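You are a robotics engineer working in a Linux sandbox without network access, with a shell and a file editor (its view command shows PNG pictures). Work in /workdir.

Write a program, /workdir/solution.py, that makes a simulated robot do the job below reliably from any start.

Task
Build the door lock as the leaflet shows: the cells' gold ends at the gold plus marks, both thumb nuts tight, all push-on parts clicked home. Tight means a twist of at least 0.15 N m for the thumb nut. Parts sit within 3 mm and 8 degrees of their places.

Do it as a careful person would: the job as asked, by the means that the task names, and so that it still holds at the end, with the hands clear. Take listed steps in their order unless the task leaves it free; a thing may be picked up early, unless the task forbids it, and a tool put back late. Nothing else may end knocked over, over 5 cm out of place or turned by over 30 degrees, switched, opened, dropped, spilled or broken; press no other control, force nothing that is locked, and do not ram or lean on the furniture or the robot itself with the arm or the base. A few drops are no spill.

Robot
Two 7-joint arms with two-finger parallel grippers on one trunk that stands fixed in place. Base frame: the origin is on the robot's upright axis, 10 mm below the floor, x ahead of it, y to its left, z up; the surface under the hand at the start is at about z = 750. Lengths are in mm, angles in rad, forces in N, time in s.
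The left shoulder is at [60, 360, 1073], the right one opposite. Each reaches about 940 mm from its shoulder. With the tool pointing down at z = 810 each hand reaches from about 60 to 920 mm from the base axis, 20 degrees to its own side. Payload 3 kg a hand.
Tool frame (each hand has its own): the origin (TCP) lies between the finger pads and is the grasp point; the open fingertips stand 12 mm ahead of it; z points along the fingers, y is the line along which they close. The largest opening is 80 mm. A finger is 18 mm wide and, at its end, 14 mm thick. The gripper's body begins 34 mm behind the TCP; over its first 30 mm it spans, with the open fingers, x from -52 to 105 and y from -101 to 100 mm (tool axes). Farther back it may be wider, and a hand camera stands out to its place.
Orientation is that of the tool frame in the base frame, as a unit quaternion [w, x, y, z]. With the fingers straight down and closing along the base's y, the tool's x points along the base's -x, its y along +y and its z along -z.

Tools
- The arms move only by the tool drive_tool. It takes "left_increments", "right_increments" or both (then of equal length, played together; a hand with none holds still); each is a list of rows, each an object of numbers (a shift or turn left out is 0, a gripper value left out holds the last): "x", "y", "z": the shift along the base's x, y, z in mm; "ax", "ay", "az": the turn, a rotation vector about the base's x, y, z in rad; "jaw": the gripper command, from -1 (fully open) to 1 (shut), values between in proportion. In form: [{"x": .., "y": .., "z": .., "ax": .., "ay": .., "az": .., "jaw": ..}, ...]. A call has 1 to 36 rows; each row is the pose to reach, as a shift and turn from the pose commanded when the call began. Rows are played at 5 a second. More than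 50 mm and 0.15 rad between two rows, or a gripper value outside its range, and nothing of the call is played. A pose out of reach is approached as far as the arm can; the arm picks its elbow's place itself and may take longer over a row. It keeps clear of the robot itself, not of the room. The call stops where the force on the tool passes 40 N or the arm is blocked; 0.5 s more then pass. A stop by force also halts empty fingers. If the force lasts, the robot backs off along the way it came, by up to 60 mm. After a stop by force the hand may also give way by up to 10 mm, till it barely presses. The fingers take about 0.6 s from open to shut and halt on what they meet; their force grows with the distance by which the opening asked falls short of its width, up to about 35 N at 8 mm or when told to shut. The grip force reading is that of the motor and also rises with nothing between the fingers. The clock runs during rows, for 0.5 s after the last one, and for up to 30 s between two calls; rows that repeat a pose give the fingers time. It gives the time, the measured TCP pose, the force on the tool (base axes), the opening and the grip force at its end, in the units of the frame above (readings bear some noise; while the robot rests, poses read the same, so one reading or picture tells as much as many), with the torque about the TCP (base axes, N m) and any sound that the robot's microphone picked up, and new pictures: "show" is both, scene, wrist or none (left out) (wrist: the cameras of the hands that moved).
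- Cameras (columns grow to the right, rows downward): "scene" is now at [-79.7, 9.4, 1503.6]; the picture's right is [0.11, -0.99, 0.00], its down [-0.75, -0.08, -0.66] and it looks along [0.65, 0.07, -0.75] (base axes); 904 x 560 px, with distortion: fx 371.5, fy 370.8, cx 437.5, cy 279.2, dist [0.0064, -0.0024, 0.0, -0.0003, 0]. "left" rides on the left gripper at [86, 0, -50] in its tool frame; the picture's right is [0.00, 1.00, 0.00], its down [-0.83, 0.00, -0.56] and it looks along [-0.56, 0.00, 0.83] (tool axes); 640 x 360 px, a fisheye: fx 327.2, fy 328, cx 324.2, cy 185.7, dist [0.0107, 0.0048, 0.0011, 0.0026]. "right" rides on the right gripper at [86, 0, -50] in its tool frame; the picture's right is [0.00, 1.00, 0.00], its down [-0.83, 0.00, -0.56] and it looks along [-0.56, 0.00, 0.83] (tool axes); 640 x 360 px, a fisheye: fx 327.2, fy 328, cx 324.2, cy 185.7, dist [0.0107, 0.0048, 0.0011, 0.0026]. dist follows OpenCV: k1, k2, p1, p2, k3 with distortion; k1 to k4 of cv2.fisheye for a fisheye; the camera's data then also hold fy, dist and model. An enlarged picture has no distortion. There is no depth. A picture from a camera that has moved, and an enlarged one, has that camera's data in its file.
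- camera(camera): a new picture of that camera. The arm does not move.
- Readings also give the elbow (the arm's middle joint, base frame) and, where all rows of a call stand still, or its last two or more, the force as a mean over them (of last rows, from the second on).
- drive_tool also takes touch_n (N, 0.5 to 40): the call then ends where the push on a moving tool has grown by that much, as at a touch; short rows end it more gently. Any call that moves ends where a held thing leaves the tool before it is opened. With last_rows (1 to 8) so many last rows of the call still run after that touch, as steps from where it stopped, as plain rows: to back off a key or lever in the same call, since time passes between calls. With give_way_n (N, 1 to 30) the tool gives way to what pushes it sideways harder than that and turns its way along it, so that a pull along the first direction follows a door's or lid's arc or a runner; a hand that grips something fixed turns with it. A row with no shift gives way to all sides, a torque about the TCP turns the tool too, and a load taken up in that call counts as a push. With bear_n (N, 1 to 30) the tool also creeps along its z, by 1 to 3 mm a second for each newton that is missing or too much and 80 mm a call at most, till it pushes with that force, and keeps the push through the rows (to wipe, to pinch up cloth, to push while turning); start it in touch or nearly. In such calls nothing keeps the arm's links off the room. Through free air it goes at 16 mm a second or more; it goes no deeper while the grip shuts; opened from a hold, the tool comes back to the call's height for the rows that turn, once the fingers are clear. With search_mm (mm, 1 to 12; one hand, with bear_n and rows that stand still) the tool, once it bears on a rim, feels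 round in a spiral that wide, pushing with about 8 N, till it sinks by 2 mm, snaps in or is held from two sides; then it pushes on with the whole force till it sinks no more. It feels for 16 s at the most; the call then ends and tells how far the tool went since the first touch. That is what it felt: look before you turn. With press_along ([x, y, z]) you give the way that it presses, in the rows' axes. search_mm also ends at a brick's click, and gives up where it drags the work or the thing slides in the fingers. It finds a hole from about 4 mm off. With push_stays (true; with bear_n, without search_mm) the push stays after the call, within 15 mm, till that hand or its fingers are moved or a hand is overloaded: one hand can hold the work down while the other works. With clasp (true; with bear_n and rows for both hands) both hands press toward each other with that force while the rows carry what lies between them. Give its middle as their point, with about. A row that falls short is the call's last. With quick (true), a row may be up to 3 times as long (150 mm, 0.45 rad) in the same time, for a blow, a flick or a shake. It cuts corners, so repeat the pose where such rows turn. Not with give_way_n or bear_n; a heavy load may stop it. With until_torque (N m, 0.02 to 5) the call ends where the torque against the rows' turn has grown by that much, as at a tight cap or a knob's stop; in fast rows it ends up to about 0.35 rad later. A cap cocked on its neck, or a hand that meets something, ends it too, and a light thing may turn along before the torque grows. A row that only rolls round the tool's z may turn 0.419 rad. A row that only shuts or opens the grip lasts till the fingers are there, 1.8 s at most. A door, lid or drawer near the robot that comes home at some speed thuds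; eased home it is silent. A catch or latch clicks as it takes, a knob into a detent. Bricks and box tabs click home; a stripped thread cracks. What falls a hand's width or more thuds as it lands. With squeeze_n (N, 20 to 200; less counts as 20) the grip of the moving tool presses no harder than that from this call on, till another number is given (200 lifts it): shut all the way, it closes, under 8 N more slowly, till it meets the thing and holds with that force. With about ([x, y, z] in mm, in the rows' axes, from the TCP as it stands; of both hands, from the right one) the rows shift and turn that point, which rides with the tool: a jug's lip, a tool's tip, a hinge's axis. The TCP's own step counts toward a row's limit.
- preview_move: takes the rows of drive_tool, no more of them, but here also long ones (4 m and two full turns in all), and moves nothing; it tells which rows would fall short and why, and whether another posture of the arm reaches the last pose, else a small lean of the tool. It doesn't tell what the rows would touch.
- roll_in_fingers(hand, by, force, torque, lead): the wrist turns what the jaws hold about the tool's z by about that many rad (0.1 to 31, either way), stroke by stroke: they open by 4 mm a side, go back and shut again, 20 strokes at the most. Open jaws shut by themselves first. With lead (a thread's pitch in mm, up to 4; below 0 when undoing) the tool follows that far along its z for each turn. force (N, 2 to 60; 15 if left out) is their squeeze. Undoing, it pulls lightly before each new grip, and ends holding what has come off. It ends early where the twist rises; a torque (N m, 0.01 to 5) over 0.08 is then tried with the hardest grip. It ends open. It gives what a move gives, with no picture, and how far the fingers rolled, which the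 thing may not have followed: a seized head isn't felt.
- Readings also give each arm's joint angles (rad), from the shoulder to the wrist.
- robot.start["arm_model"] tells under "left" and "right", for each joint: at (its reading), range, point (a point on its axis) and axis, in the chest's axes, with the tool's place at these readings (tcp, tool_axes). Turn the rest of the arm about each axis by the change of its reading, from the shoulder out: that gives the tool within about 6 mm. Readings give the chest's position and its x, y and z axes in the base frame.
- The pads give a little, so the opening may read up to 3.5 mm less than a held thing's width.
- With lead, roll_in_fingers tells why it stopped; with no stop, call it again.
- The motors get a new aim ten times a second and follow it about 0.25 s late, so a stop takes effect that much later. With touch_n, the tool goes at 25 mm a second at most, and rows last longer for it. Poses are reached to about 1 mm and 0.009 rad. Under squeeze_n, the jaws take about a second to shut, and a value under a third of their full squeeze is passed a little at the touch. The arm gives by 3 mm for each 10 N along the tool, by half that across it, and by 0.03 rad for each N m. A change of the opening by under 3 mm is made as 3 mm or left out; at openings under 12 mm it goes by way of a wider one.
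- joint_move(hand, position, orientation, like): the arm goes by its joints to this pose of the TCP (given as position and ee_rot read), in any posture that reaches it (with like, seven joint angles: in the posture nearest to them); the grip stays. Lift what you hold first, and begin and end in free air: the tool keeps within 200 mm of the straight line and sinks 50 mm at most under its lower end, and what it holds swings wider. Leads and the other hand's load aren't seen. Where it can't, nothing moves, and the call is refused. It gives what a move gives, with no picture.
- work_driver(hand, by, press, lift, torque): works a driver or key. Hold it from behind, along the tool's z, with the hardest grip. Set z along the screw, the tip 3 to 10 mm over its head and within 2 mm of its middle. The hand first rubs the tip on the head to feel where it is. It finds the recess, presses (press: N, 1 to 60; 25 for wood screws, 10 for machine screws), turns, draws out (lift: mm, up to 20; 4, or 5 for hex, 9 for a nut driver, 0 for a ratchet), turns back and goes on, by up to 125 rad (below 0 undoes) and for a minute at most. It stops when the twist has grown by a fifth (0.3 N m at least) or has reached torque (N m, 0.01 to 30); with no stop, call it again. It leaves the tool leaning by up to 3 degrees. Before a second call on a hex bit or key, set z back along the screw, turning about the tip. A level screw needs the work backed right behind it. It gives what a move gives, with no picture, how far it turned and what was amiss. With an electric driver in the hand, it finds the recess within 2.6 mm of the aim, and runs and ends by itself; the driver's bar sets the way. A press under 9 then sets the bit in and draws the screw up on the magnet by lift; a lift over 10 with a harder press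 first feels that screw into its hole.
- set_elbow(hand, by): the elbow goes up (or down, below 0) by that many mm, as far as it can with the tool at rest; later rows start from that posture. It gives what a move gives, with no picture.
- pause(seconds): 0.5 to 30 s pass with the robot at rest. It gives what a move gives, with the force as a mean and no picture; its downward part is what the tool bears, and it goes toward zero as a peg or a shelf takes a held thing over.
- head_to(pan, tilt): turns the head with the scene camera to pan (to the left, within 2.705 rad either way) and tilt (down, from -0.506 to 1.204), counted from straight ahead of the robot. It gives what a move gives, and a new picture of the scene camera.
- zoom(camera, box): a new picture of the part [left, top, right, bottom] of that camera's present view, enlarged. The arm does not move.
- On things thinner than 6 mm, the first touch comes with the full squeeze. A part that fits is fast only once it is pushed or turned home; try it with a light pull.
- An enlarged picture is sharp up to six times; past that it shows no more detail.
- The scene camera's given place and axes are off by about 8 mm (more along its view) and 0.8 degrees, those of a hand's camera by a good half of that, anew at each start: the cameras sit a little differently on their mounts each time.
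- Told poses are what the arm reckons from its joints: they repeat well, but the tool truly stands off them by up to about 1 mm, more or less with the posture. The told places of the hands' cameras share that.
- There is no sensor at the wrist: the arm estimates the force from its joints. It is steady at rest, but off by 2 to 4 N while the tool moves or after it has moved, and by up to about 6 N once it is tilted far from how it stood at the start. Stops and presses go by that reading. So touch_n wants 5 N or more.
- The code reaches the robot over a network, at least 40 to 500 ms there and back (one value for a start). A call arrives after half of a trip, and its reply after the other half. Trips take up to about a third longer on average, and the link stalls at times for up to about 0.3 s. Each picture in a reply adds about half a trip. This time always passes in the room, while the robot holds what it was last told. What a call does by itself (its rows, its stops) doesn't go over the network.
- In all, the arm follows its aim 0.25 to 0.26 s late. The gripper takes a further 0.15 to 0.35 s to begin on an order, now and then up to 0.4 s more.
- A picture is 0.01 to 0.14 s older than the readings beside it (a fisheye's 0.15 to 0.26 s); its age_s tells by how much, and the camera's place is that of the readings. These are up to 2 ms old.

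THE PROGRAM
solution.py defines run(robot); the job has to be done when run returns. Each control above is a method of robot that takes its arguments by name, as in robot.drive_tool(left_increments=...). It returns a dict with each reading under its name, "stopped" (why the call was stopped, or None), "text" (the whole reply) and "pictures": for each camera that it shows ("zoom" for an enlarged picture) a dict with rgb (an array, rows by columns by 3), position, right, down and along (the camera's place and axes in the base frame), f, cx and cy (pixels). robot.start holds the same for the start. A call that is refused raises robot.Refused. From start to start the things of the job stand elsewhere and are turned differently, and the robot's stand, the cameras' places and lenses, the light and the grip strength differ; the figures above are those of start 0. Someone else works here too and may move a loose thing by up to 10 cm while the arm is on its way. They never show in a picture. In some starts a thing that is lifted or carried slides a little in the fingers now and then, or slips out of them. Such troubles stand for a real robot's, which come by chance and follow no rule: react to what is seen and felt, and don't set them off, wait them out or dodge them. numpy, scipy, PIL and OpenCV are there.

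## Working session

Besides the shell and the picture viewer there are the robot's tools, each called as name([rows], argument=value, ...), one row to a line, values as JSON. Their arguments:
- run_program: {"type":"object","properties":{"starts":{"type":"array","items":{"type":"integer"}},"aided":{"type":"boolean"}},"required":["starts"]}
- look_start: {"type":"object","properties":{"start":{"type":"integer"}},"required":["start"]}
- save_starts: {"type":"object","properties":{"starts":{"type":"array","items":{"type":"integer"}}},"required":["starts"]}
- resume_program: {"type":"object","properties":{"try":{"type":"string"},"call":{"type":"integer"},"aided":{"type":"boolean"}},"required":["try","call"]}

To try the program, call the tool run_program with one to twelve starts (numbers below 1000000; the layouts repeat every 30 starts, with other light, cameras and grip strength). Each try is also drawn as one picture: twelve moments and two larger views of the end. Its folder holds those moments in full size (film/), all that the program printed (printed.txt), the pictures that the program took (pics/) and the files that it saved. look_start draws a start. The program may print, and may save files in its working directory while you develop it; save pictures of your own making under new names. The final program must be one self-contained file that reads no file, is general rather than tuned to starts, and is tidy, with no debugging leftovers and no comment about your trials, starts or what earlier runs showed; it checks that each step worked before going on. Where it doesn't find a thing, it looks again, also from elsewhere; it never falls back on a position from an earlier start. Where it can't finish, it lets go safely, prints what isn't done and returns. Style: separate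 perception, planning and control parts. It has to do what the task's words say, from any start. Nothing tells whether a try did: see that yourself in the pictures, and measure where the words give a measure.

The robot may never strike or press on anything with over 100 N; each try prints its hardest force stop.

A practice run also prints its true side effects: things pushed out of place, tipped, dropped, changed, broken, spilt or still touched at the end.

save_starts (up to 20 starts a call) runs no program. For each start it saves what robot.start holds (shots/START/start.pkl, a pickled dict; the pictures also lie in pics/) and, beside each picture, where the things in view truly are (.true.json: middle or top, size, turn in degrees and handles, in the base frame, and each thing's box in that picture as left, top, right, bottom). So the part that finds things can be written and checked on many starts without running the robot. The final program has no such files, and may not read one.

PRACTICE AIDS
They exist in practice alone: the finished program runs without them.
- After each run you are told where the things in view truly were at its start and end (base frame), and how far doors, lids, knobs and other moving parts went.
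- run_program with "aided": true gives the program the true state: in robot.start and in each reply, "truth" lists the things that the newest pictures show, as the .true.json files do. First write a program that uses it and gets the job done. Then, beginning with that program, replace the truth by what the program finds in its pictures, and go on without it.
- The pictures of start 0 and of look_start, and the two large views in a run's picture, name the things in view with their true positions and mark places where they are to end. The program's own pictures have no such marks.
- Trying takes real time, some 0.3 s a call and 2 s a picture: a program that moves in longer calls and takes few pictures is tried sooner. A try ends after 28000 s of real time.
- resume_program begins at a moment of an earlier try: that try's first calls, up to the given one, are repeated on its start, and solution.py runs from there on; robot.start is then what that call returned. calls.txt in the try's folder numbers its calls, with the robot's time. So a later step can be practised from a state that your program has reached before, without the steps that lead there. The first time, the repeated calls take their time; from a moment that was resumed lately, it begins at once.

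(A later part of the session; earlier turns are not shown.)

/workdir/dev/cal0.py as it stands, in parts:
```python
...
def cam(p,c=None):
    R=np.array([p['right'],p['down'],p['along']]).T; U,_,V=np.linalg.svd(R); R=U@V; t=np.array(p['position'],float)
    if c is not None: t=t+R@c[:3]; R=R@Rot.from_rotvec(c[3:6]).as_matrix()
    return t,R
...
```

View /tmp/a.png

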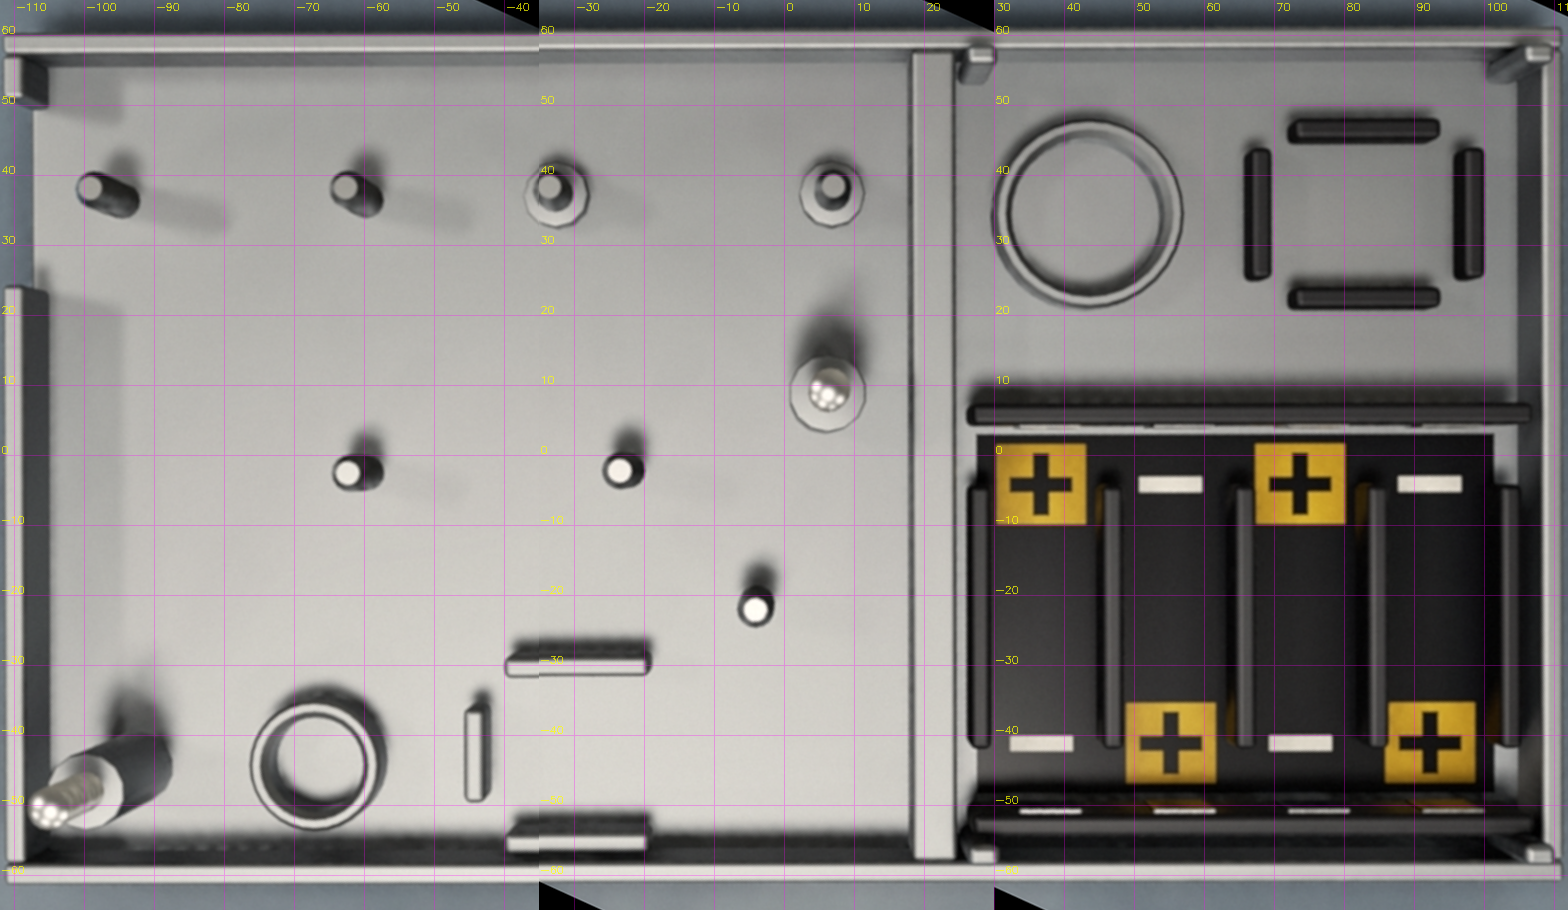

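View /tmp/b.png

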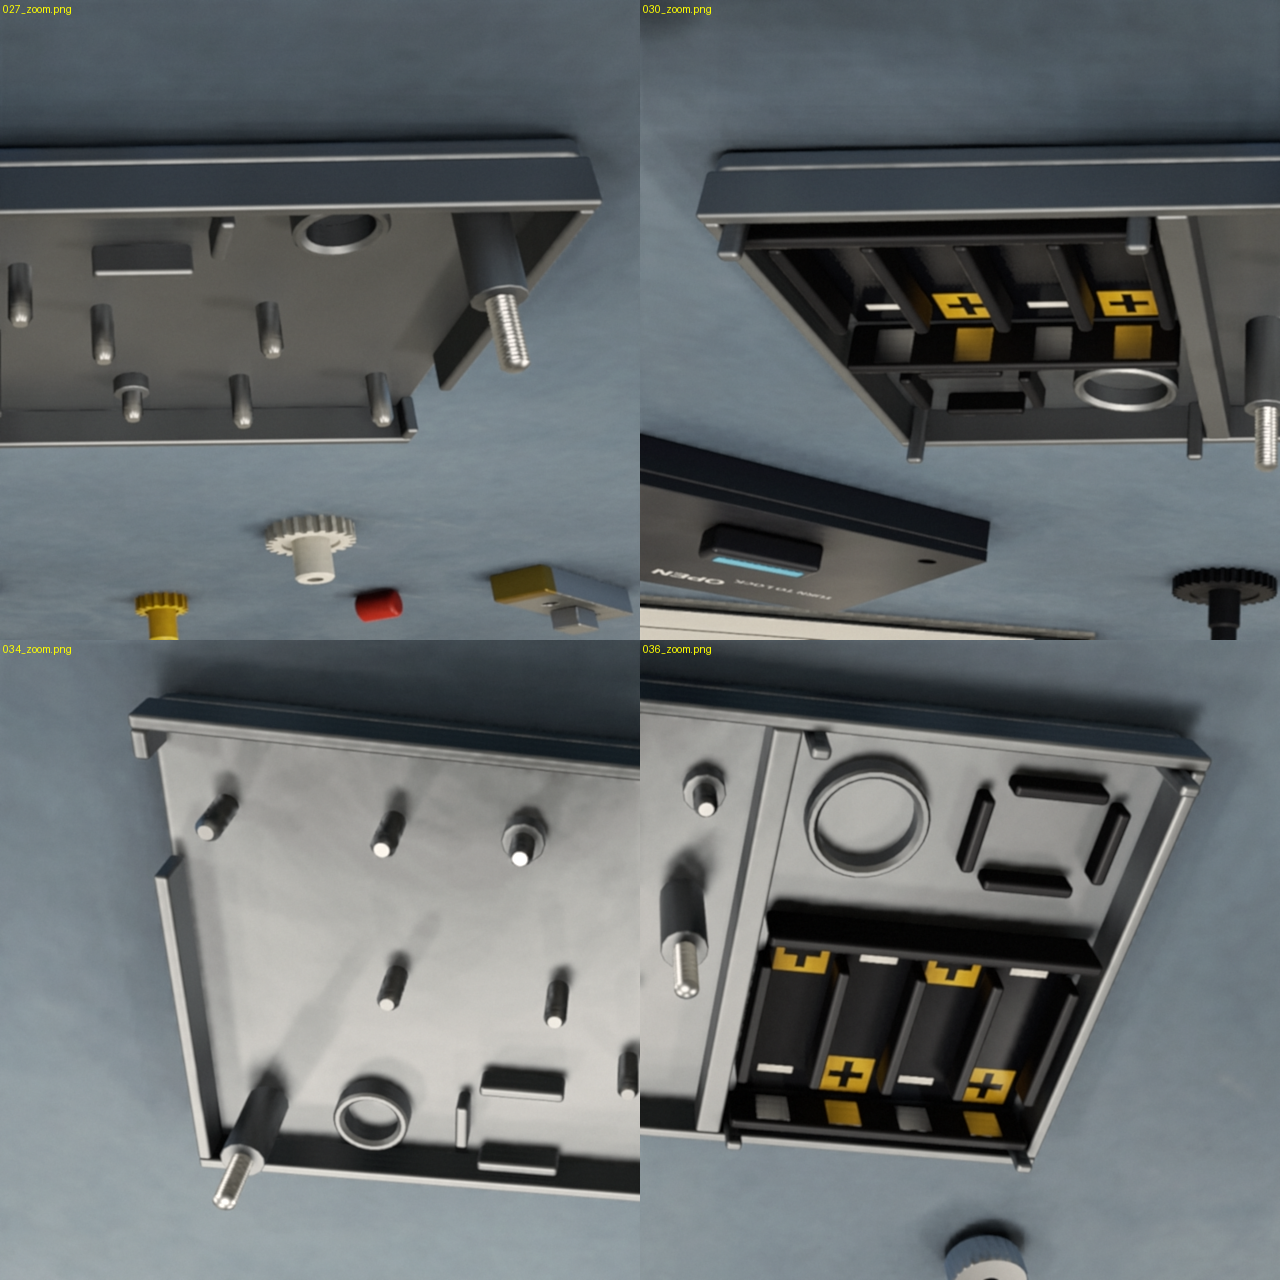

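```bash
mkdir -p /workdir/src && cd /workdir && cat > src/a_head.py << 'EOF'
"""Builds the door lock of the leaflet with two arms.

Geometry    poses as 4x4 matrices
Models      the parts as solids, and their seats in the case
Perception  finds the parts in pictures by their colours and by fitting the models' edges
Planning    kinematics, clearances, and the choice of hands, grips and places
Control     guarded arm and finger moves
Job         the leaflet's steps, each checked before the next

Lengths are in mm, angles in rad, forces in N.
"""
from dataclasses import dataclass, field
from functools import cached_property

import cv2
import numpy as np
from scipy.optimize import linear_sum_assignment
from scipy.spatial.transform import Rotation

# =====================================================================================
# Geometry
# =====================================================================================

X, Y, Z = np.eye(3)


def turn(vector):
    return Rotation.from_rotvec(vector).as_matrix()


def turn_vector(matrix):
    return Rotation.from_matrix(matrix[:3, :3]).as_rotvec()


def pose(position=(0, 0, 0), rotation=None):
    matrix = np.eye(4)
    matrix[:3, 3] = position
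    if rotation is not None:
        matrix[:3, :3] = rotation
    return matrix


def flat_pose(x, y, z, yaw=0.0):
    return pose((x, y, z), turn(Z * yaw))


def inverse(matrix):
    return pose(-matrix[:3, :3].T @ matrix[:3, 3], matrix[:3, :3].T)


def apply(matrix, points):
    return np.asarray(points, float) @ matrix[:3, :3].T + matrix[:3, 3]


def shifted(matrix, vector):
    return pose(matrix[:3, 3] + vector, matrix[:3, :3])


def nudged(matrix, change):
    """The pose shifted by change[:3] and turned by change[3:6], both in its own axes."""
    return matrix @ pose(change[:3], turn(change[3:6]))


def offset(start, end):
    """The change for which nudged(start, change) is end."""
    step = inverse(start) @ end
    return np.r_[step[:3, 3], turn_vector(step)]


def yaw_of(matrix):
    return np.arctan2(matrix[1, 0] - matrix[0, 1], matrix[0, 0] + matrix[1, 1])


def tilt_of(matrix):
    return np.arccos(np.clip(matrix[2, 2], -1, 1))


def wrap(angle, period=2 * np.pi):
    return (angle + period / 2) % period - period / 2


def unit(vectors):
    return vectors / (np.linalg.norm(vectors, axis=-1, keepdims=True) + 1e-12)


def norm(vector):
    return float(np.linalg.norm(vector))


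EOF
cat > src/b_shape.py << 'EOF'
# =====================================================================================
# Models
# =====================================================================================

class Shape:
    """A thing as solids that block the view, and as points along the edges that show in pictures.

    An edge point has a place on the core of its rounding, a tangent, the normals of the two faces
    that meet there, and the rounding's radius.
    """

    def __init__(self, spacing=1.5):
        self.spacing = spacing
        self.rows = []
        self.boxes = []
        self.rods = []

    @cached_property
    def edges(self):
        return np.vstack(self.rows)

    def _fractions(self, length):
        count = int(length / self.spacing + 0.37) + 1
        return (np.arange(count)[:, None] + 0.5) / count

    def _add(self, points, tangents, first, second, rounding):
        columns = np.broadcast_arrays(points, tangents, first, second)
        self.rows.append(np.hstack(columns + (np.full((len(points), 1), rounding),)))

    def line(self, start, end, first=Z, second=Z, rounding=0.0):
        start, end = np.array(start, float), np.array(end, float)
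        points = start + self._fractions(norm(end - start)) * (end - start)
        self._add(points, unit(end - start), first, second, rounding)
        return self

    def circle(self, x, y, z, radius, face=Z, side=0, rounding=0.0):
        """A round mark (side 0), an outer rim (side 1) or the rim of a hole (side -1)."""
        angle = 2 * np.pi * self._fractions(2 * np.pi * radius)
        outward = np.cos(angle) * X + np.sin(angle) * Y
        core = (x, y, z) + outward * (radius - side * rounding) - face * rounding
        self._add(core, np.cross(Z, outward), face, side * outward if side else face, rounding)
        return self

    def mark(self, x0, x1, y0, y1, z):
        corners = [(x0, y0, z), (x1, y0, z), (x1, y1, z), (x0, y1, z)]
        for start, end in zip(corners, corners[1:] + corners[:1]):
            self.line(start, end)
        return self

    def box(self, x0, x1, y0, y1, z0, z1, rounding=0.0, show="top sides"):
        self.boxes.append((x0, y0, z0, x1, y1, z1))
        r = rounding
        corners = [(x0 + r, y0 + r), (x1 - r, y0 + r), (x1 - r, y1 - r), (x0 + r, y1 - r)]
        normals = [-Y, X, Y, -X]
        for i, (corner, normal) in enumerate(zip(corners, normals)):
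            following = corners[(i + 1) % 4]
            if "top" in show:
                self.line((*corner, z1 - r), (*following, z1 - r), Z, normal, r)
            if "foot" in show:
                self.line((*corner, z0 + r), (*following, z0 + r), -Z, normal, r)
            if "sides" in show:
                self.line((*corner, z0 + r), (*corner, z1 - r), normal, normals[i - 1], r)
        return self

    def rod(self, x, y, radius, z0, z1, rounding=0.0, show="top sides", solid=True):
        if solid:
            self.rods.append((x, y, radius, z0, z1))
        if "top" in show:
            self.circle(x, y, z1, radius, Z, 1, rounding)
        if "foot" in show:
            self.circle(x, y, z0, radius, -Z, 1, rounding)
        if "sides" in show:
            for way in (1, -1):
                ends = [(x, y, z0 + rounding), (x, y, z1 - rounding)][::way]
                self.line(*ends, 0 * Z, 0 * Z, radius)
        return self

    def gear(self, count, root, tip, root_width, tip_width, height):
        self.rods.append((0, 0, root, 0, height))
        for k in range(count):
            rotation = turn(Z * 2 * np.pi * k / count)
            outline = [(root, -root_width / 2), (tip, -tip_width / 2), (tip, tip_width / 2), (root, root_width / 2)]
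            corners = [rotation @ (x, y, height) for x, y in outline]
            normals = [unit(np.cross(b - a, Z)) for a, b in zip(corners, corners[1:])]
            for a, b, normal in zip(corners, corners[1:], normals):
                self.line(a, b, Z, normal)
            for i in (1, 2):
                self.line(corners[i] - Z * height, corners[i], normals[i - 1], normals[i])
            self.line(corners[1] - Z * height, corners[2] - Z * height, -Z, normals[1])
        return self

    def outline(self, eye):
        """Where the edges lie as seen from eye, and which of them face it."""
        core, tangent, first, second = (self.edges[:, i:i + 3] for i in (0, 3, 6, 9))
        rounding = self.edges[:, 12:]
        distance = np.linalg.norm(eye - core, axis=1, keepdims=True)
        sight = (eye - core) / distance
        across = unit(np.cross(tangent, sight))
        between = first + second
        across[np.sum(across * between, axis=1) < 0] *= -1
        facing = np.sum(first * sight, axis=1) > 0, np.sum(second * sight, axis=1) > 0
        flank = ~first.any(axis=1)
        crease = facing[0] & facing[1]
        outward = np.where(crease[:, None], unit(between), unit(across + sight * rounding / distance))
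        seen = (facing[0] | facing[1] | flank) & ~(crease & (rounding[:, 0] > 1.5))
        return core + outward * rounding, tangent, seen

    def hides(self, points, eye, margin=-0.25):
        """Which of the points lie behind the solids, these grown by margin."""
        hidden = np.zeros(len(points), bool)
        ray = eye - points
        ray[np.abs(ray) < 1e-6] = 1e-6
        near = 0.6 / np.linalg.norm(ray, axis=1)
        for box in self.boxes:
            low, high = (np.subtract(box[:3], margin) - points) / ray, (np.add(box[3:], margin) - points) / ray
            enter, leave = np.minimum(low, high).max(axis=1), np.maximum(low, high).min(axis=1)
            hidden |= (leave > np.maximum(enter, near)) & (enter < 1)
        square = np.sum(ray[:, :2] ** 2, axis=1)
        for x, y, radius, z0, z1 in self.rods:
            start = points[:, :2] - (x, y)
            middle = -np.sum(start * ray[:, :2], axis=1) / square
            half = middle ** 2 - (np.sum(start ** 2, axis=1) - (radius + margin) ** 2) / square
            half = np.sqrt(np.maximum(half, 0))
            low, high = (z0 - margin - points[:, 2]) / ray[:, 2], (z1 + margin - points[:, 2]) / ray[:, 2]
            enter = np.maximum(middle - half, np.minimum(low, high))
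            leave = np.minimum(middle + half, np.maximum(low, high))
            hidden |= (leave > np.maximum(enter, near)) & (enter < 1)
        return hidden


@dataclass
class Body:
    """A shape at a pose, at the size that it has here."""
    shape: Shape
    pose: np.ndarray
    scale: float = 1.0

    def to_world(self, points):
        return apply(self.pose, np.asarray(points, float) * self.scale)

    def to_own(self, points):
        return apply(inverse(self.pose), points) / self.scale

    def at(self, new_pose):
        return Body(self.shape, new_pose, self.scale)


EOF
cat > src/d_view.py << 'EOF'
# =====================================================================================
# Perception
# =====================================================================================

class View:
    """An enlarged picture, which has no distortion, and the pose of its camera."""

    def __init__(self, picture, mount_error=None):
        axes = np.array([picture["right"], picture["down"], picture["along"]], float).T
        self.told = pose(picture["position"], Rotation.from_matrix(axes).as_matrix())
        self.pose = self.told if mount_error is None else nudged(self.told, mount_error)
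        self.rgb = picture["rgb"]
        self.f = picture["f"]
        self.centre = np.array([picture["cx"], picture["cy"]])
        self.size = np.array(self.rgb.shape[1::-1])

    @property
    def eye(self):
        return self.pose[:3, 3]

    @cached_property
    def smooth(self):
        return cv2.GaussianBlur(self.rgb.astype(np.float32), (0, 0), 1.0)

    def project(self, points, camera=None):
        local = apply(inverse(self.pose if camera is None else camera), points)
        return local[..., :2] / np.maximum(local[..., 2:], 1.0) * self.f + self.centre

    def on_level(self, pixels, z):
        """The points at height z that show at the pixels."""
        pixels = (np.asarray(pixels, float) - self.centre) / self.f
        rays = np.concatenate([pixels, np.ones_like(pixels[..., :1])], axis=-1) @ self.pose[:3, :3].T
        return self.eye + rays * (z - self.eye[2]) / rays[..., 2:]

    def pixel_size(self, points):
        return apply(inverse(self.pose), points)[..., 2] / self.f

    def contains(self, pixels, margin=3):
        return np.all((pixels > margin) & (pixels < self.size - 1 - margin), axis=-1)

    def colours(self, pixels):
        grid = np.atleast_2d(pixels).astype(np.float32)
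        grid = grid[None] if grid.ndim == 2 else grid
        found = cv2.remap(self.smooth, grid[..., 0], grid[..., 1], cv2.INTER_LINEAR, borderMode=cv2.BORDER_REPLICATE)
        return found.reshape(*np.shape(pixels)[:-1], 3)

    def unhidden(self, points, blockers, margin=1.0):
        seen = self.contains(self.project(points))
        for blocker in blockers:
            seen[seen] = ~blocker.shape.hides(blocker.to_own(points[seen]), blocker.to_own(self.eye), margin)
        return seen

    def edges_of(self, body, blockers=()):
        """The body's edge points in sight: their rows in the shape, own places, pixels and normals in the picture."""
        eye = body.to_own(self.eye)
        own, tangent, seen = body.shape.outline(eye)
        seen[seen] = self.unhidden(body.to_world(own[seen]), blockers)
        seen[seen] = ~body.shape.hides(own[seen], eye)
        own, tangent = own[seen], tangent[seen]
        pixels = self.project(body.to_world(own))
        along = unit(self.project(body.to_world(own + 0.1 * tangent)) - pixels)
        return np.flatnonzero(seen), own, pixels, along[:, ::-1] * (1, -1)


@dataclass
class Matches:
    """Edge points of a body, each with the nearby edge that a view shows."""
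    view: View
    rows: np.ndarray
    own: np.ndarray
    normals: np.ndarray
    found: np.ndarray
    weights: np.ndarray
    pixel_size: np.ndarray

    def misses(self, body, camera=None):
        """How far, in mm, each edge point lies off its edge."""
        pixels = self.view.project(body.to_world(self.own), camera)
        return np.sum((pixels - self.found) * self.normals, axis=1) * self.pixel_size


def match_edges(view, body, reach, blockers=()):
    """Searches across each edge of the body, by about reach mm, for a step in colour."""
    rows, own, pixels, normals = view.edges_of(body, blockers)
    pixel_size = view.pixel_size(body.to_world(own))
    if len(rows) == 0:
        return Matches(view, rows, own, normals, pixels, np.zeros(0), pixel_size)
    spread = np.maximum(reach / pixel_size, 1.2)[:, None]
    half = int(min(2 * np.median(spread), 60)) + 3
    steps = np.arange(-half - 1, half + 2)
    track = pixels[:, None] + steps[None, :, None] * normals[:, None]
    along = (normals[:, ::-1] * (1, -1))[:, None]
    profile = sum(view.colours(track + k * along) for k in (-1.5, 0, 1.5)) / 3
    step = np.linalg.norm(profile[:, 2:] - profile[:, :-2], axis=2) / 2
    strength = step / (step + 3.0)
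    peak = (step[:, 1:-1] > step[:, :-2]) & (step[:, 1:-1] >= step[:, 2:])
    merit = peak * strength[:, 1:-1] ** 2 * np.exp(-0.5 * (steps[2:-2] / spread) ** 2)
    each, best = np.arange(len(rows)), merit.argmax(axis=1)
    before, top, after = (step[each, best + k] for k in range(3))
    shift = steps[best + 2] + np.clip(0.5 * (after - before) / (2 * top - before - after + 1e-6), -0.5, 0.5)
    found = pixels + shift[:, None] * normals
    weights = strength[each, best + 1] ** 2 * (merit[each, best] > 0.01) * view.contains(found)
    return Matches(view, rows, own, normals, found, weights, pixel_size)


EDGE_NOISE = 0.35      # mm; well above a single point's noise, since neighbours err alike


def robust_step(misses_at, weights, reach, values, spreads, centre=0.0):
    """One damped Gauss-Newton step on values, which are known beforehand to lie within spreads of centre."""
    spreads = np.asarray(spreads, float)
    misses = misses_at(values)
    slopes = np.array([(misses_at(values + 1e-3 * spread * direction) - misses) / 1e-3
                       for spread, direction in zip(spreads, np.eye(len(values)))]).T
    change = np.zeros(len(values))
    for _ in range(4):
        left = misses + slopes @ change
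        weight = weights / (1 + (left / (0.5 * reach)) ** 2) ** 2 / EDGE_NOISE ** 2
        normal = slopes.T @ (slopes * weight[:, None]) + np.eye(len(values))
        change = -np.linalg.solve(normal, slopes.T @ (weight * misses) + (values - centre) / spreads)
    return values + change * spreads


def support(matches, body, tolerance=0.3):
    """The share of the body's edges in sight that the pictures bear out."""
    count = sum(len(m.rows) for m in matches)
    near = [np.abs(m.misses(body)) < np.maximum(tolerance, 1.2 * m.pixel_size) for m in matches]
    return sum(np.sum((m.weights > 0.1) & close) for m, close in zip(matches, near)) / max(count, 20)


def fit_body(sights, body, spreads, reaches=(1.5, 1.0, 0.6, 0.4, 0.3, 0.3), start=None):
    """Moves the body, within spreads along and about its own axes, onto its edges in the (view, blockers) pairs.

    A seventh spread frees its size. Returns the body and its support.
    """
    def moved(change):
        return Body(body.shape, nudged(body.pose, change), body.scale * (1 + sum(change[6:])))

    change = np.zeros(len(spreads))
    if start is not None:
        change[:6] = offset(body.pose, start)
    for reach in reaches:
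        matches = [match_edges(view, moved(change), reach, blockers) for view, blockers in sights]
        change = robust_step(lambda c: np.concatenate([m.misses(moved(c)) for m in matches]),
                             np.concatenate([m.weights for m in matches]), reach, change, spreads)
    return moved(change), support(matches, moved(change))


class EdgeMap:
    """How clearly each place of a view lies on an edge of each direction, at a coarser pixel size."""
    DIRECTIONS = 8

    def __init__(self, view, shrink, window=None):
        self.view, self.shrink = view, max(shrink, 1.0)
        image = cv2.GaussianBlur(view.rgb.astype(np.float32), (0, 0), max(0.5 * self.shrink, 0.8))
        image = cv2.resize(image, None, fx=1 / self.shrink, fy=1 / self.shrink, interpolation=cv2.INTER_LINEAR)
        across, down = (cv2.Scharr(image, cv2.CV_32F, *order) / 32 for order in ((1, 0), (0, 1)))
        whole = np.sqrt(np.sum(across ** 2 + down ** 2, axis=2)) + 1e-6
        level = 3.0 + 0.6 * cv2.GaussianBlur(whole, (0, 0), 2.5)
        layers = []
        for angle in np.arange(self.DIRECTIONS) * np.pi / self.DIRECTIONS:
            part = np.linalg.norm(across * np.cos(angle) + down * np.sin(angle), axis=2)
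            layers.append((part / whole) ** 8 * whole ** 2 / (whole ** 2 + level ** 2))
        self.layers = np.array(layers, np.float32)

    def scan(self, body, radius, blockers=(), most=160):
        """Slides the body across the picture by up to radius mm. Returns the best score and the shift in pixels."""
        _, _, pixels, normals = self.view.edges_of(body, blockers)
        if len(pixels) < 12:
            return 0.0, np.zeros(2)
        keep = np.linspace(0, len(pixels) - 1, min(most, len(pixels))).astype(int)
        cells = np.round((pixels[keep] + 0.5) / self.shrink - 0.5).astype(int)
        layer = np.round(np.arctan2(normals[keep, 1], normals[keep, 0]) / np.pi * self.DIRECTIONS).astype(int)
        reach = int(radius / self.view.pixel_size(body.pose[:3, 3]) / self.shrink) + 1
        padded = self._padded(reach)
        total = np.zeros((2 * reach + 1,) * 2, np.float32)
        for k, (u, v) in zip(layer % self.DIRECTIONS, cells):
            total += padded[k, v:v + 2 * reach + 1, u:u + 2 * reach + 1]
        v, u = np.unravel_index(total.argmax(), total.shape)
        return total[v, u] / len(keep), (np.array([u, v]) - reach) * self.shrink

    def _padded(self, reach):
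        if getattr(self, "_reach", None) != reach:
            self._reach = reach
            self._store = np.pad(self.layers, ((0, 0), (reach, reach + 2), (reach, reach + 2)))
        return self._store


def search_level(view, bodies, radius, blockers=(), grain=0.7):
    """Tries each body, slid on its level by up to radius mm. Returns (score, body) pairs, the best first."""
    edge_map = EdgeMap(view, grain / view.pixel_size(bodies[0].pose[:3, 3]))
    results = []
    for body in bodies:
        score, shift = edge_map.scan(body, radius, blockers)
        middle = body.to_world(body.shape.edges[:, :3].mean(axis=0))
        step = view.on_level(view.project(middle) + shift, middle[2]) - middle
        results.append((score, body.at(shifted(body.pose, step))))
    return sorted(results, key=lambda result: -result[0])


EOF
cat > dev/meas.py << 'EOF'
"""offline measuring: frees the numbers of a spec"""
import sys,pickle,copy
exec(open('/workdir/src/a_head.py').read()+open('/workdir/src/b_shape.py').read()+open('/workdir/src/d_view.py').read())
np.set_printoptions(precision=3,suppress=True,linewidth=170)
def overlay(view,body,blockers=(),reach=0.3,up=1):
    im=cv2.resize(view.rgb,None,fx=up,fy=up,interpolation=cv2.INTER_CUBIC).copy()
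    m=match_edges(view,body,reach,blockers); px=view.project(body.to_world(m.own)); ms=m.misses(body)
    for p,w,e,s in zip(px,m.weights,ms,m.pixel_size):
        c=(0,255,0) if w>0.1 and abs(e)<max(0.3,1.2*s) else (255,0,255)
        cv2.circle(im,tuple(np.round(((p+0.5)*up-0.5)*16).astype(int)),14,c,-1,cv2.LINE_AA,4)
    return im
def save(ims,cols,out='/tmp/a.png',size=None):
    if size: ims=[cv2.resize(i,(size,int(size*i.shape[0]/i.shape[1])),interpolation=cv2.INTER_AREA) for i in ims]
    h=max(i.shape[0] for i in ims); w=max(i.shape[1] for i in ims)
    W=np.zeros((h*((len(ims)+cols-1)//cols),w*cols,3),np.uint8)
    for k,i in enumerate(ims): W[h*(k//cols):h*(k//cols)+i.shape[0],w*(k%cols):w*(k%cols)+i.shape[1]]=i
    cv2.imwrite(out,W[...,::-1])
def refine(build,P,views,bodies,free=None,reaches=(1,0.7,0.5,0.4,0.3,0.3),pspread=1.5,groups=None,gs=(0.6,0.6,0.4,.002,.002,.004),blockers=None):
    """P: dict of params; bodies: one per view; groups: views sharing one pose change"""
    keys=free or list(P); groups=groups or list(range(len(views))); G=max(groups)+1
    blockers=blockers or [()]*len(views)
    x=np.zeros(len(keys)+6*G); spreads=np.r_[[pspread]*len(keys),np.tile(gs,G)]
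    cache={}
    def shape(x):
        k=x[:len(keys)].tobytes()
        if k not in cache:
            if len(cache)>3: cache.pop(list(cache)[1])
            Q=dict(P); Q.update({a:P[a]+d for a,d in zip(keys,x)}); cache[k]=build(Q)
        return cache[k]
    def bods(x): return [Body(shape(x),nudged(b.pose,x[len(keys)+6*g:][:6]),b.scale) for b,g in zip(bodies,groups)]
    for reach in reaches:
        cache.clear()
        M=[match_edges(v,b,reach,k) for v,b,k in zip(views,bods(x),blockers)]
        n0=len(shape(x).edges); base=None
        def f(x):
            nonlocal base
            B=bods(x)
            if len(B[0].shape.edges)!=n0: return base
            out=[]
            for m,b in zip(M,B):
                m2=copy.copy(m); m2.own=b.shape.outline(b.to_own(m.view.eye))[0][m.rows]; out.append(m2.misses(b))
            out=np.concatenate(out)
            if base is None: base=out
            else: out=np.where(np.abs(out-base)>0.05,base,out)
            return out
        x=robust_step(f,np.concatenate([m.weights for m in M]),reach,x,spreads)
    Q=dict(P); Q.update({a:P[a]+d for a,d in zip(keys,x)})
    return Q,bods(x),x[len(keys):].reshape(-1,6)
def show(Q): print(', '.join(f'{k}={v:.2f}' for k,v in Q.items()))
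EOF
cat > dev/m_case.py << 'EOF'
exec(open('/workdir/dev/meas.py').read())
P=dict(wall=2.3,H=16,floor=4,n0=23,n1=50,d0=17.5,d1=23,dh=16,pr=2.3,ph=17.3,b0=-93.3,b1=-58.8,by=36.2,c0=-31.3,c1=6.9,cy=36.4,cr=4.4,cs=8,ch=16,
 g0x=-58.8,g0y=-2,g1x=-21.8,g1y=-1.8,g2x=-3.6,g2y=-20.4,gh=17.3,s0x=5.7,s0y=8.3,s1x=-90.9,s1y=-43.3,sr=5,sh=26,tr=2.6,th=40,
 rx=-64.9,ry=-42.7,ro=8.9,ri=6.9,rh=9,mx0=-38.1,mx1=-18.7,ma0=-30,ma1=-27.8,mb0=-54.1,mb1=-51.9,mh=10.5,mc0=-43.7,mc1=-41.5,mcy0=-47.4,mcy1=-34.6,
 zx=42.2,zy=33.8,zo=13.2,zi=11.1,zh=9,lx=80.3,ly=33.9,lxi=13.5,lyi=10.5,lt=2.3,lxl=10,lyl=8.7,lh=10,
 ex0=25.3,ex1=101.3,ea0=4.6,ea1=7,eb0=-51,eb1=-48.7,eh=16,vx=63.8,vp=18.2,vt=2.2,vy0=-39.6,vy1=-4.3,vh=12,
 qx=63.8,qp=18.3,qy=-22,qd=18.2,qw=6.3,qh=5.7,qz=4.2,pl=4.4,pw=1.1,mw=4.4,mt=1.1,kx0=26,kx1=100.7,ky=53.5,kw=1.6,kh=22)
def build(p):
    class O: pass
    o=O(); o.__dict__=p; s=Shape(2.0); F=o.floor; r=0.4
    s.box(-105,105,-57.5,57.5,0,F,show="")
    s.box(-105,105,57.5-o.wall,57.5,F,o.H,r,"top").box(-105,105,-57.5,-57.5+o.wall,F,o.H,r,"top")
    s.box(-105,-105+o.wall,-55.3,o.n0,F,o.H,r,"top").box(-105,-105+o.wall,o.n1,55.3,F,o.H,r,"top").box(105-o.wall,105,-55.3,55.3,F,o.H,r,"top")
    s.box(o.d0,o.d1,-55.3,55.3,F,o.dh,r,"top")
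    for x,y,h in ((o.b0,o.by,o.ph),(o.b1,o.by,o.ph),(o.g0x,o.g0y,o.gh),(o.g1x,o.g1y,o.gh),(o.g2x,o.g2y,o.gh)): s.rod(x,y,o.pr,F,h,1.2)
    for x in (o.c0,o.c1): s.rod(x,o.cy,o.cr,F,o.cs).rod(x,o.cy,o.pr,o.cs,o.ch,1.2)
    for x,y in ((o.s0x,o.s0y),(o.s1x,o.s1y)): s.rod(x,y,o.sr,F,o.sh).rod(x,y,o.tr,o.sh,o.th,1.2)
    s.rod(o.rx,o.ry,o.ro,F,o.rh,0.3,solid=False).circle(o.rx,o.ry,o.rh,o.ri,Z,-1,0.3)
    s.rod(o.zx,o.zy,o.zo,F,o.zh,0.3,solid=False).circle(o.zx,o.zy,o.zh,o.zi,Z,-1,0.3)
    s.box(o.mx0,o.mx1,o.ma0,o.ma1,F,o.mh,r).box(o.mx0,o.mx1,o.mb0,o.mb1,F,o.mh,r).box(o.mc0,o.mc1,o.mcy0,o.mcy1,F,o.mh,r)
    for k in (-1,1):
        a,b=sorted([k*o.lxi,k*(o.lxi+o.lt)]); s.box(o.lx+a,o.lx+b,o.ly-o.lyl,o.ly+o.lyl,F,o.lh,r,"top sides foot")
        a,b=sorted([k*o.lyi,k*(o.lyi+o.lt)]); s.box(o.lx-o.lxl,o.lx+o.lxl,o.ly+a,o.ly+b,F,o.lh,r,"top sides foot")
    s.box(o.ex0,o.ex1,o.ea0,o.ea1,F,o.eh,r).box(o.ex0,o.ex1,o.eb0,o.eb1,F,o.eh,r)
    for k in range(-2,3): s.box(o.vx+k*o.vp-o.vt/2,o.vx+k*o.vp+o.vt/2,o.vy0,o.vy1,F,o.vh,r)
    for k in range(4):
        x=o.qx+(k-1.5)*o.qp; y=o.qy+o.qd*(-1)**k; y2=o.qy-o.qd*(-1)**k
        s.mark(x-o.qw,x+o.qw,y-o.qh,y+o.qh,o.qz).mark(x-o.mw,x+o.mw,y2-o.mt,y2+o.mt,o.qz)
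        for a in (-1,1):
            for b in (-1,1):
                s.line((x+a*o.pw,y+b*o.pw,o.qz),(x+a*o.pl,y+b*o.pw,o.qz)).line((x+a*o.pw,y+b*o.pw,o.qz),(x+a*o.pw,y+b*o.pl,o.qz))
    for x in (o.kx0,o.kx1):
        for y in (-o.ky,o.ky): s.box(x-o.kw,x+o.kw,y-o.kw,y+o.kw,F,o.kh,r)
    return s
if __name__=='__main__':
    L=pickle.load(open('runs/008_start0/log.pkl','rb')); C=pickle.load(open('dev/cal0.pkl','rb'))
    C['left'][2]+=3.5; C['right'][2]+=3.5
    E=[e for e in L if e['tag'].startswith('case')]
    V=[View(e['pic'],C[e['hand']]) for e in E]
    b=Body(build(P),flat_pose(572.8,104.8,749.4,np.radians(-65.7)),0.938)
    # one pose per camera station
    groups=[];st=[]
    for v in V:
        if not st or norm(st[-1]-v.eye)>2: st.append(v.eye)
        groups.append(len(st)-1)
    B={}
    for g in range(len(st)):
        vs=[v for v,k in zip(V,groups) if k==g]
        sc,c=search_level(vs[0],[b],8)[0]
        B[g],sup=fit_body([(v,()) for v in vs],b,(3,3,3,.004,.004,.01),start=c.pose); print(g,round(sc,2),round(sup,2),offset(b.pose,B[g].pose))
    Q,BB,d=refine(build,P,V,[B[g] for g in groups],groups=groups,gs=(2,2,2,.006,.006,.006),reaches=(1.2,1,.7,.5,.4,.3))
    show(Q); print(d)
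    pickle.dump((Q,[b.pose for b in BB],groups),open('dev/case_fit.pkl','wb'))
    save([overlay(V[i],BB[i]) for i in (5,7,17,19)],2)
EOF
time python3 dev/m_case.py
```

```text
0 0.57 0.62 [-0.052  0.092 -0.159  0.006  0.005  0.   ]
1 0.44 0.6 [-0.734 -1.296  0.325 -0.001  0.002  0.005]
2 0.52 0.68 [ 0.098 -0.147  0.122 -0.006 -0.005 -0.001]
3 0.5 0.56 [-1.337  0.466 -0.627 -0.007  0.004 -0.003]
4 0.48 0.58 [ 0.296 -0.687 -1.381 -0.     0.004 -0.002]
5 0.49 0.66 [-0.085  1.02  -0.448 -0.005  0.009 -0.002]
6 0.48 0.71 [ 0.088 -0.322 -0.215 -0.002  0.002  0.001]
7 0.51 0.83 [ 0.508 -0.271 -2.501 -0.006 -0.009 -0.002]
8 0.45 0.68 [ 0.425  0.306  0.016  0.001 -0.005 -0.001]
9 0.49 0.66 [ 0.628  0.429 -1.796  0.003 -0.001 -0.005]
10 0.48 0.72 [ 0.766  0.904 -0.889 -0.001 -0.005 -0.008]
11 0.46 0.64 [ 0.588 -0.71  -1.801 -0.004 -0.003 -0.007]
12 0.46 0.6 [ 1.805  0.743 -0.309  0.006 -0.001 -0.009]
13 0.46 0.75 [ 0.588  0.019 -1.698 -0.004 -0.01  -0.005]
wall=2.48, H=14.90, floor=5.83, n0=23.15, n1=49.07, d0=17.67, d1=23.58, dh=15.13, pr=2.50, ph=17.79, b0=-92.22, b1=-58.05, by=36.28, c0=-31.00, c1=7.15, cy=36.23, cr=4.24, cs=9.04, ch=15.98, g0x=-58.10, g0y=-1.83, g1x=-21.50, g1y=-1.83, g2x=-3.49, g2y=-20.40, gh=17.82, s0x=6.13, s0y=8.23, s1x=-90.14, s1y=-43.01, sr=4.90, sh=26.20, tr=2.47, th=39.69, rx=-64.48, ry=-42.27, ro=8.50, ri=7.21, rh=9.47, mx0=-37.89, mx1=-17.97, ma0=-29.61, ma1=-27.71, mb0=-53.81, mb1=-51.74, mh=11.71, mc0=-43.21, mc1=-41.04, mcy0=-47.13, mcy1=-33.87, zx=42.09, zy=33.23, zo=12.50, zi=10.90, zh=9.54, lx=80.36, ly=33.30, lxi=13.11, lyi=10.09, lt=2.89, lxl=9.80, lyl=8.86, lh=10.98, ex0=25.82, ex1=101.82, ea0=4.26, ea1=7.08, eb0=-50.98, eb1=-48.80, eh=16.42, vx=63.11, vp=18.01, vt=2.49, vy0=-39.84, vy1=-3.93, vh=12.24, qx=63.30, qp=18.06, qy=-21.97, qd=18.06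, qw=6.29, qh=5.62, qz=5.59, pl=4.40, pw=1.03, mw=4.44, mt=1.15, kx0=26.58, kx1=99.94, ky=53.37, kw=1.71, kh=20.91
[[-0.326 -0.055  1.33  -0.003 -0.005  0.003]
 [-0.15  -0.157  0.486  0.001 -0.003 -0.005]
 [ 0.554 -0.198  0.661  0.008  0.011  0.002]
 [-0.307 -0.044  1.091  0.    -0.005  0.003]
 [-0.195 -1.135  1.066  0.001 -0.006  0.001]
 [-0.248  0.235  1.425  0.    -0.005  0.002]
 [-0.603 -0.139  1.122 -0.001 -0.005  0.   ]
 [ 0.101 -0.108  1.322 -0.004 -0.001  0.001]
 [-0.197 -0.143 -0.348 -0.007 -0.003 -0.006]
 [-0.198 -0.182  1.123  0.001 -0.001 -0.003]
 [ 0.012  0.071  0.323 -0.009  0.007  0.003]
 [-0.243  0.175  0.955  0.002 -0.001 -0.003]
 [-1.12  -0.139 -0.045  0.005  0.006  0.001]
 [-0.2    0.038  0.709 -0.009  0.007  0.001]]
real	0m34.842s
user	0m35.471s
sys	0m1.196s
```

View /tmp/a.png

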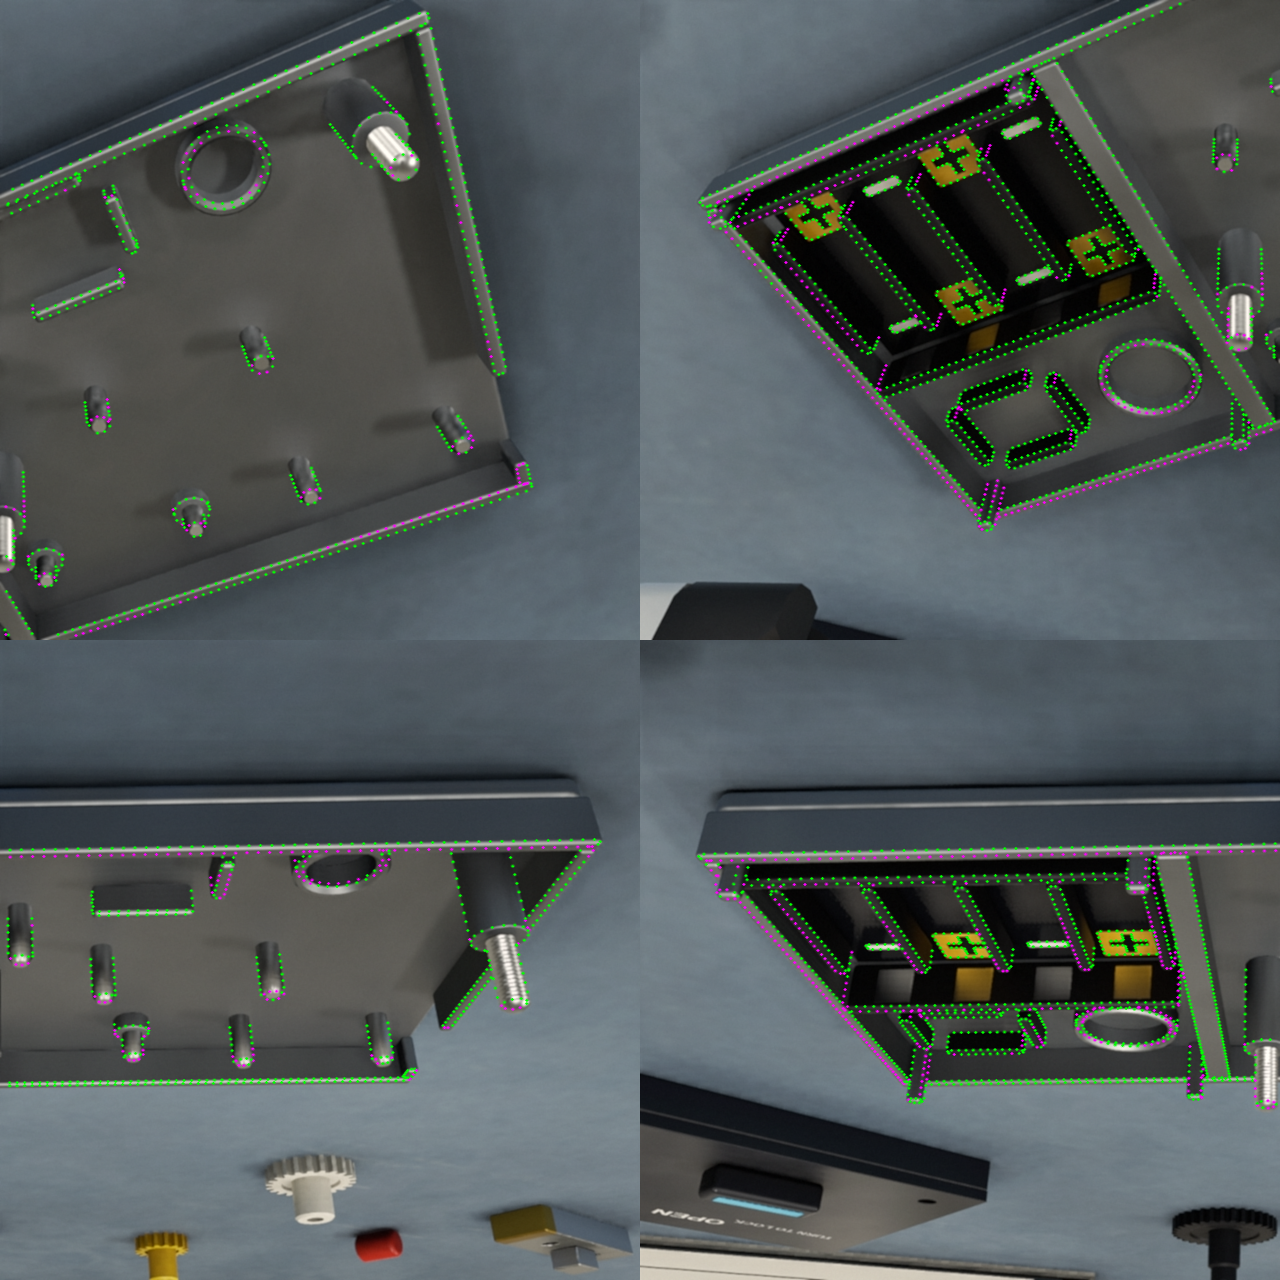

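```bash
cd /workdir && export OMP_NUM_THREADS=1 && python3 - << 'EOF'
s=open('dev/m_case.py').read()
s=s.replace('''s.box(-105,105,57.5-o.wall,57.5,F,o.H,r,"top").box(-105,105,-57.5,-57.5+o.wall,F,o.H,r,"top")''','''s.box(o.X0,o.X1,o.Y1-o.wall,o.Y1,F,o.H,r,"top").box(o.X0,o.X1,o.Y0,o.Y0+o.wall,F,o.H,r,"top")''')
s=s.replace('''s.box(-105,-105+o.wall,-55.3,o.n0,F,o.H,r,"top").box(-105,-105+o.wall,o.n1,55.3,F,o.H,r,"top").box(105-o.wall,105,-55.3,55.3,F,o.H,r,"top")''','''s.box(o.X0,o.X0+o.wall,-55.3,o.n0,F,o.H,r,"top").box(o.X0,o.X0+o.wall,o.n1,55.3,F,o.H,r,"top").box(o.X1-o.wall,o.X1,-55.3,55.3,F,o.H,r,"top")''')
s=s.replace('s.box(-105,105,-57.5,57.5,0,F,show="")','s.box(o.X0,o.X1,o.Y0,o.Y1,o.Z0,F,1.2,show="foot")')
s=s.replace("if __name__","if __name__==0 and __name__")
open('dev/m_case.py','w').write(s)
EOF
cat > dev/m_case2.py << 'EOF'
exec(open('/workdir/dev/m_case.py').read())
L=pickle.load(open('runs/008_start0/log.pkl','rb')); C=pickle.load(open('dev/cal0.pkl','rb'))
C['left'][2]+=3.5; C['right'][2]+=3.5
E=[e for e in L if e['tag'].startswith('case')]
V=[View(e['pic'],C[e['hand']]) for e in E]
Q,poses,groups=pickle.load(open('dev/case_fit.pkl','rb'))
Q.update(X0=-104,X1=106,Y0=-57.5,Y1=57.5,Z0=1.2,H=15.3,dh=15.3,ro=9,ri=6.8,zo=13,zi=10.7)
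BB=[Body(None,p,0.938) for p in poses]
for it in range(2):
    Q,BB,d=refine(build,Q,V,BB,groups=groups,gs=(2,2,2,.006,.006,.006),reaches=(.8,.6,.5,.4,.3,.25))
    show(Q)
pickle.dump((Q,[b.pose for b in BB],groups),open('dev/case_fit2.pkl','wb'))
save([overlay(V[i],BB[i]) for i in (9,11,21,23)],2)
# hand-eye from per-station case poses
from scipy.optimize import least_squares
first=[groups.index(g) for g in range(max(groups)+1)]
T=[inverse(V[i].pose)@BB[i].pose for i in first]
def res(x):
    out=[]
    for i,t in zip(first,T):
        c=x[:6] if E[i]['hand']=='left' else x[6:12]
        t=t.copy(); t[:3,3]*=1+x[16]
        out.append(offset(flat_pose(*x[12:16]),nudged(V[i].told,c)@t)*[1,1,1,200,200,200])
    return np.ravel(out)
s=least_squares(res,np.r_[np.zeros(12),573,105,749,-1.15,0])
print(s.x[:6],s.x[6:12],s.x[12:]); print(res(s.x).reshape(-1,6)/[1,1,1,.2,.2,.2])
pickle.dump(dict(left=s.x[:6],right=s.x[6:12]),open('dev/cal1.pkl','wb'))
EOF
time python3 dev/m_case2.py
```

```text
wall=2.45, H=14.84, floor=5.80, n0=23.21, n1=49.09, d0=17.78, d1=23.68, dh=15.02, pr=2.50, ph=17.81, b0=-92.13, b1=-58.00, by=36.35, c0=-30.94, c1=7.18, cy=36.33, cr=4.23, cs=8.95, ch=16.00, g0x=-58.06, g0y=-1.75, g1x=-21.44, g1y=-1.75, g2x=-3.43, g2y=-20.31, gh=17.81, s0x=6.20, s0y=8.31, s1x=-90.11, s1y=-42.89, sr=4.91, sh=26.17, tr=2.49, th=39.56, rx=-64.30, ry=-42.14, ro=8.55, ri=6.58, rh=9.77, mx0=-37.85, mx1=-17.90, ma0=-29.50, ma1=-27.61, mb0=-53.67, mb1=-51.65, mh=11.64, mc0=-43.18, mc1=-41.01, mcy0=-47.08, mcy1=-33.72, zx=42.07, zy=32.96, zo=12.78, zi=10.71, zh=10.05, lx=80.46, ly=33.39, lxi=13.10, lyi=10.08, lt=2.90, lxl=9.80, lyl=8.86, lh=10.95, ex0=25.91, ex1=101.96, ea0=4.36, ea1=7.23, eb0=-50.86, eb1=-48.70, eh=16.36, vx=63.17, vp=18.00, vt=2.46, vy0=-39.74, vy1=-3.80, vh=12.20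, qx=63.38, qp=18.06, qy=-21.86, qd=18.06, qw=6.29, qh=5.62, qz=5.54, pl=4.40, pw=1.03, mw=4.44, mt=1.15, kx0=26.58, kx1=99.98, ky=53.45, kw=1.64, kh=20.82, X0=-105.06, X1=105.08, Y0=-57.34, Y1=57.51, Z0=1.57
wall=2.45, H=14.83, floor=5.78, n0=23.20, n1=49.09, d0=17.78, d1=23.69, dh=15.00, pr=2.50, ph=17.77, b0=-92.14, b1=-58.01, by=36.34, c0=-30.95, c1=7.18, cy=36.32, cr=4.22, cs=8.93, ch=16.01, g0x=-58.07, g0y=-1.74, g1x=-21.45, g1y=-1.75, g2x=-3.43, g2y=-20.31, gh=17.80, s0x=6.19, s0y=8.32, s1x=-90.11, s1y=-42.90, sr=4.91, sh=26.16, tr=2.49, th=39.53, rx=-64.20, ry=-42.10, ro=8.50, ri=6.48, rh=9.94, mx0=-37.86, mx1=-17.92, ma0=-29.50, ma1=-27.62, mb0=-53.68, mb1=-51.65, mh=11.63, mc0=-43.17, mc1=-41.03, mcy0=-47.09, mcy1=-33.71, zx=42.07, zy=32.94, zo=12.80, zi=10.70, zh=10.08, lx=80.46, ly=33.39, lxi=13.10, lyi=10.08, lt=2.90, lxl=9.80, lyl=8.86, lh=10.94, ex0=25.92, ex1=101.97, ea0=4.35, ea1=7.23, eb0=-50.87, eb1=-48.71, eh=16.34, vx=63.16, vp=18.00, vt=2.46, vy0=-39.74, vy1=-3.82, vh=12.19, qx=63.38, qp=18.06, qy=-21.87, qd=18.06, qw=6.29, qh=5.62, qz=5.53, pl=4.40, pw=1.03, mw=4.44, mt=1.15, kx0=26.56, kx1=99.98, ky=53.46, kw=1.62, kh=20.78, X0=-105.08, X1=105.09, Y0=-57.35, Y1=57.51, Z0=1.55
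[-0.423 -1.096 -0.355 -0.    -0.     0.003] [ 0.591 -2.456 -9.267  0.002  0.002  0.002] [572.939 104.825 748.627  -1.146  -0.003]
[[-0.468  0.045 -0.018  0.853  2.037  0.697]
 [-0.373 -0.366  0.001 -2.67   1.41  -0.353]
 [-0.835  0.067  0.064 -0.172  4.262 -0.435]
 [-0.425 -0.347 -0.086 -3.174  1.915 -0.777]
 [-0.002 -0.138 -0.037 -1.627  0.986  0.377]
 [-0.224 -0.424  0.312 -1.812 -0.289  0.051]
 [-0.182 -0.236 -0.156 -0.75  -0.7    0.097]
 [ 0.253 -0.457 -0.331 -2.017  2.229 -0.562]
 [ 0.419  0.218 -0.002 -0.297 -0.926  0.498]
 [ 0.152  0.267 -0.166 -2.971  1.819 -0.712]
 [ 0.782  0.582  0.084 -1.981 -1.292  1.576]
 [ 0.309 -0.21  -0.222 -1.946  0.579  0.485]
 [ 0.338  0.398  0.268  1.599 -0.398 -0.727]
 [ 0.254  0.6    0.287 -3.565 -2.93  -0.215]]
real	1m12.048s
user	1m10.297s
sys	0m1.682s
```

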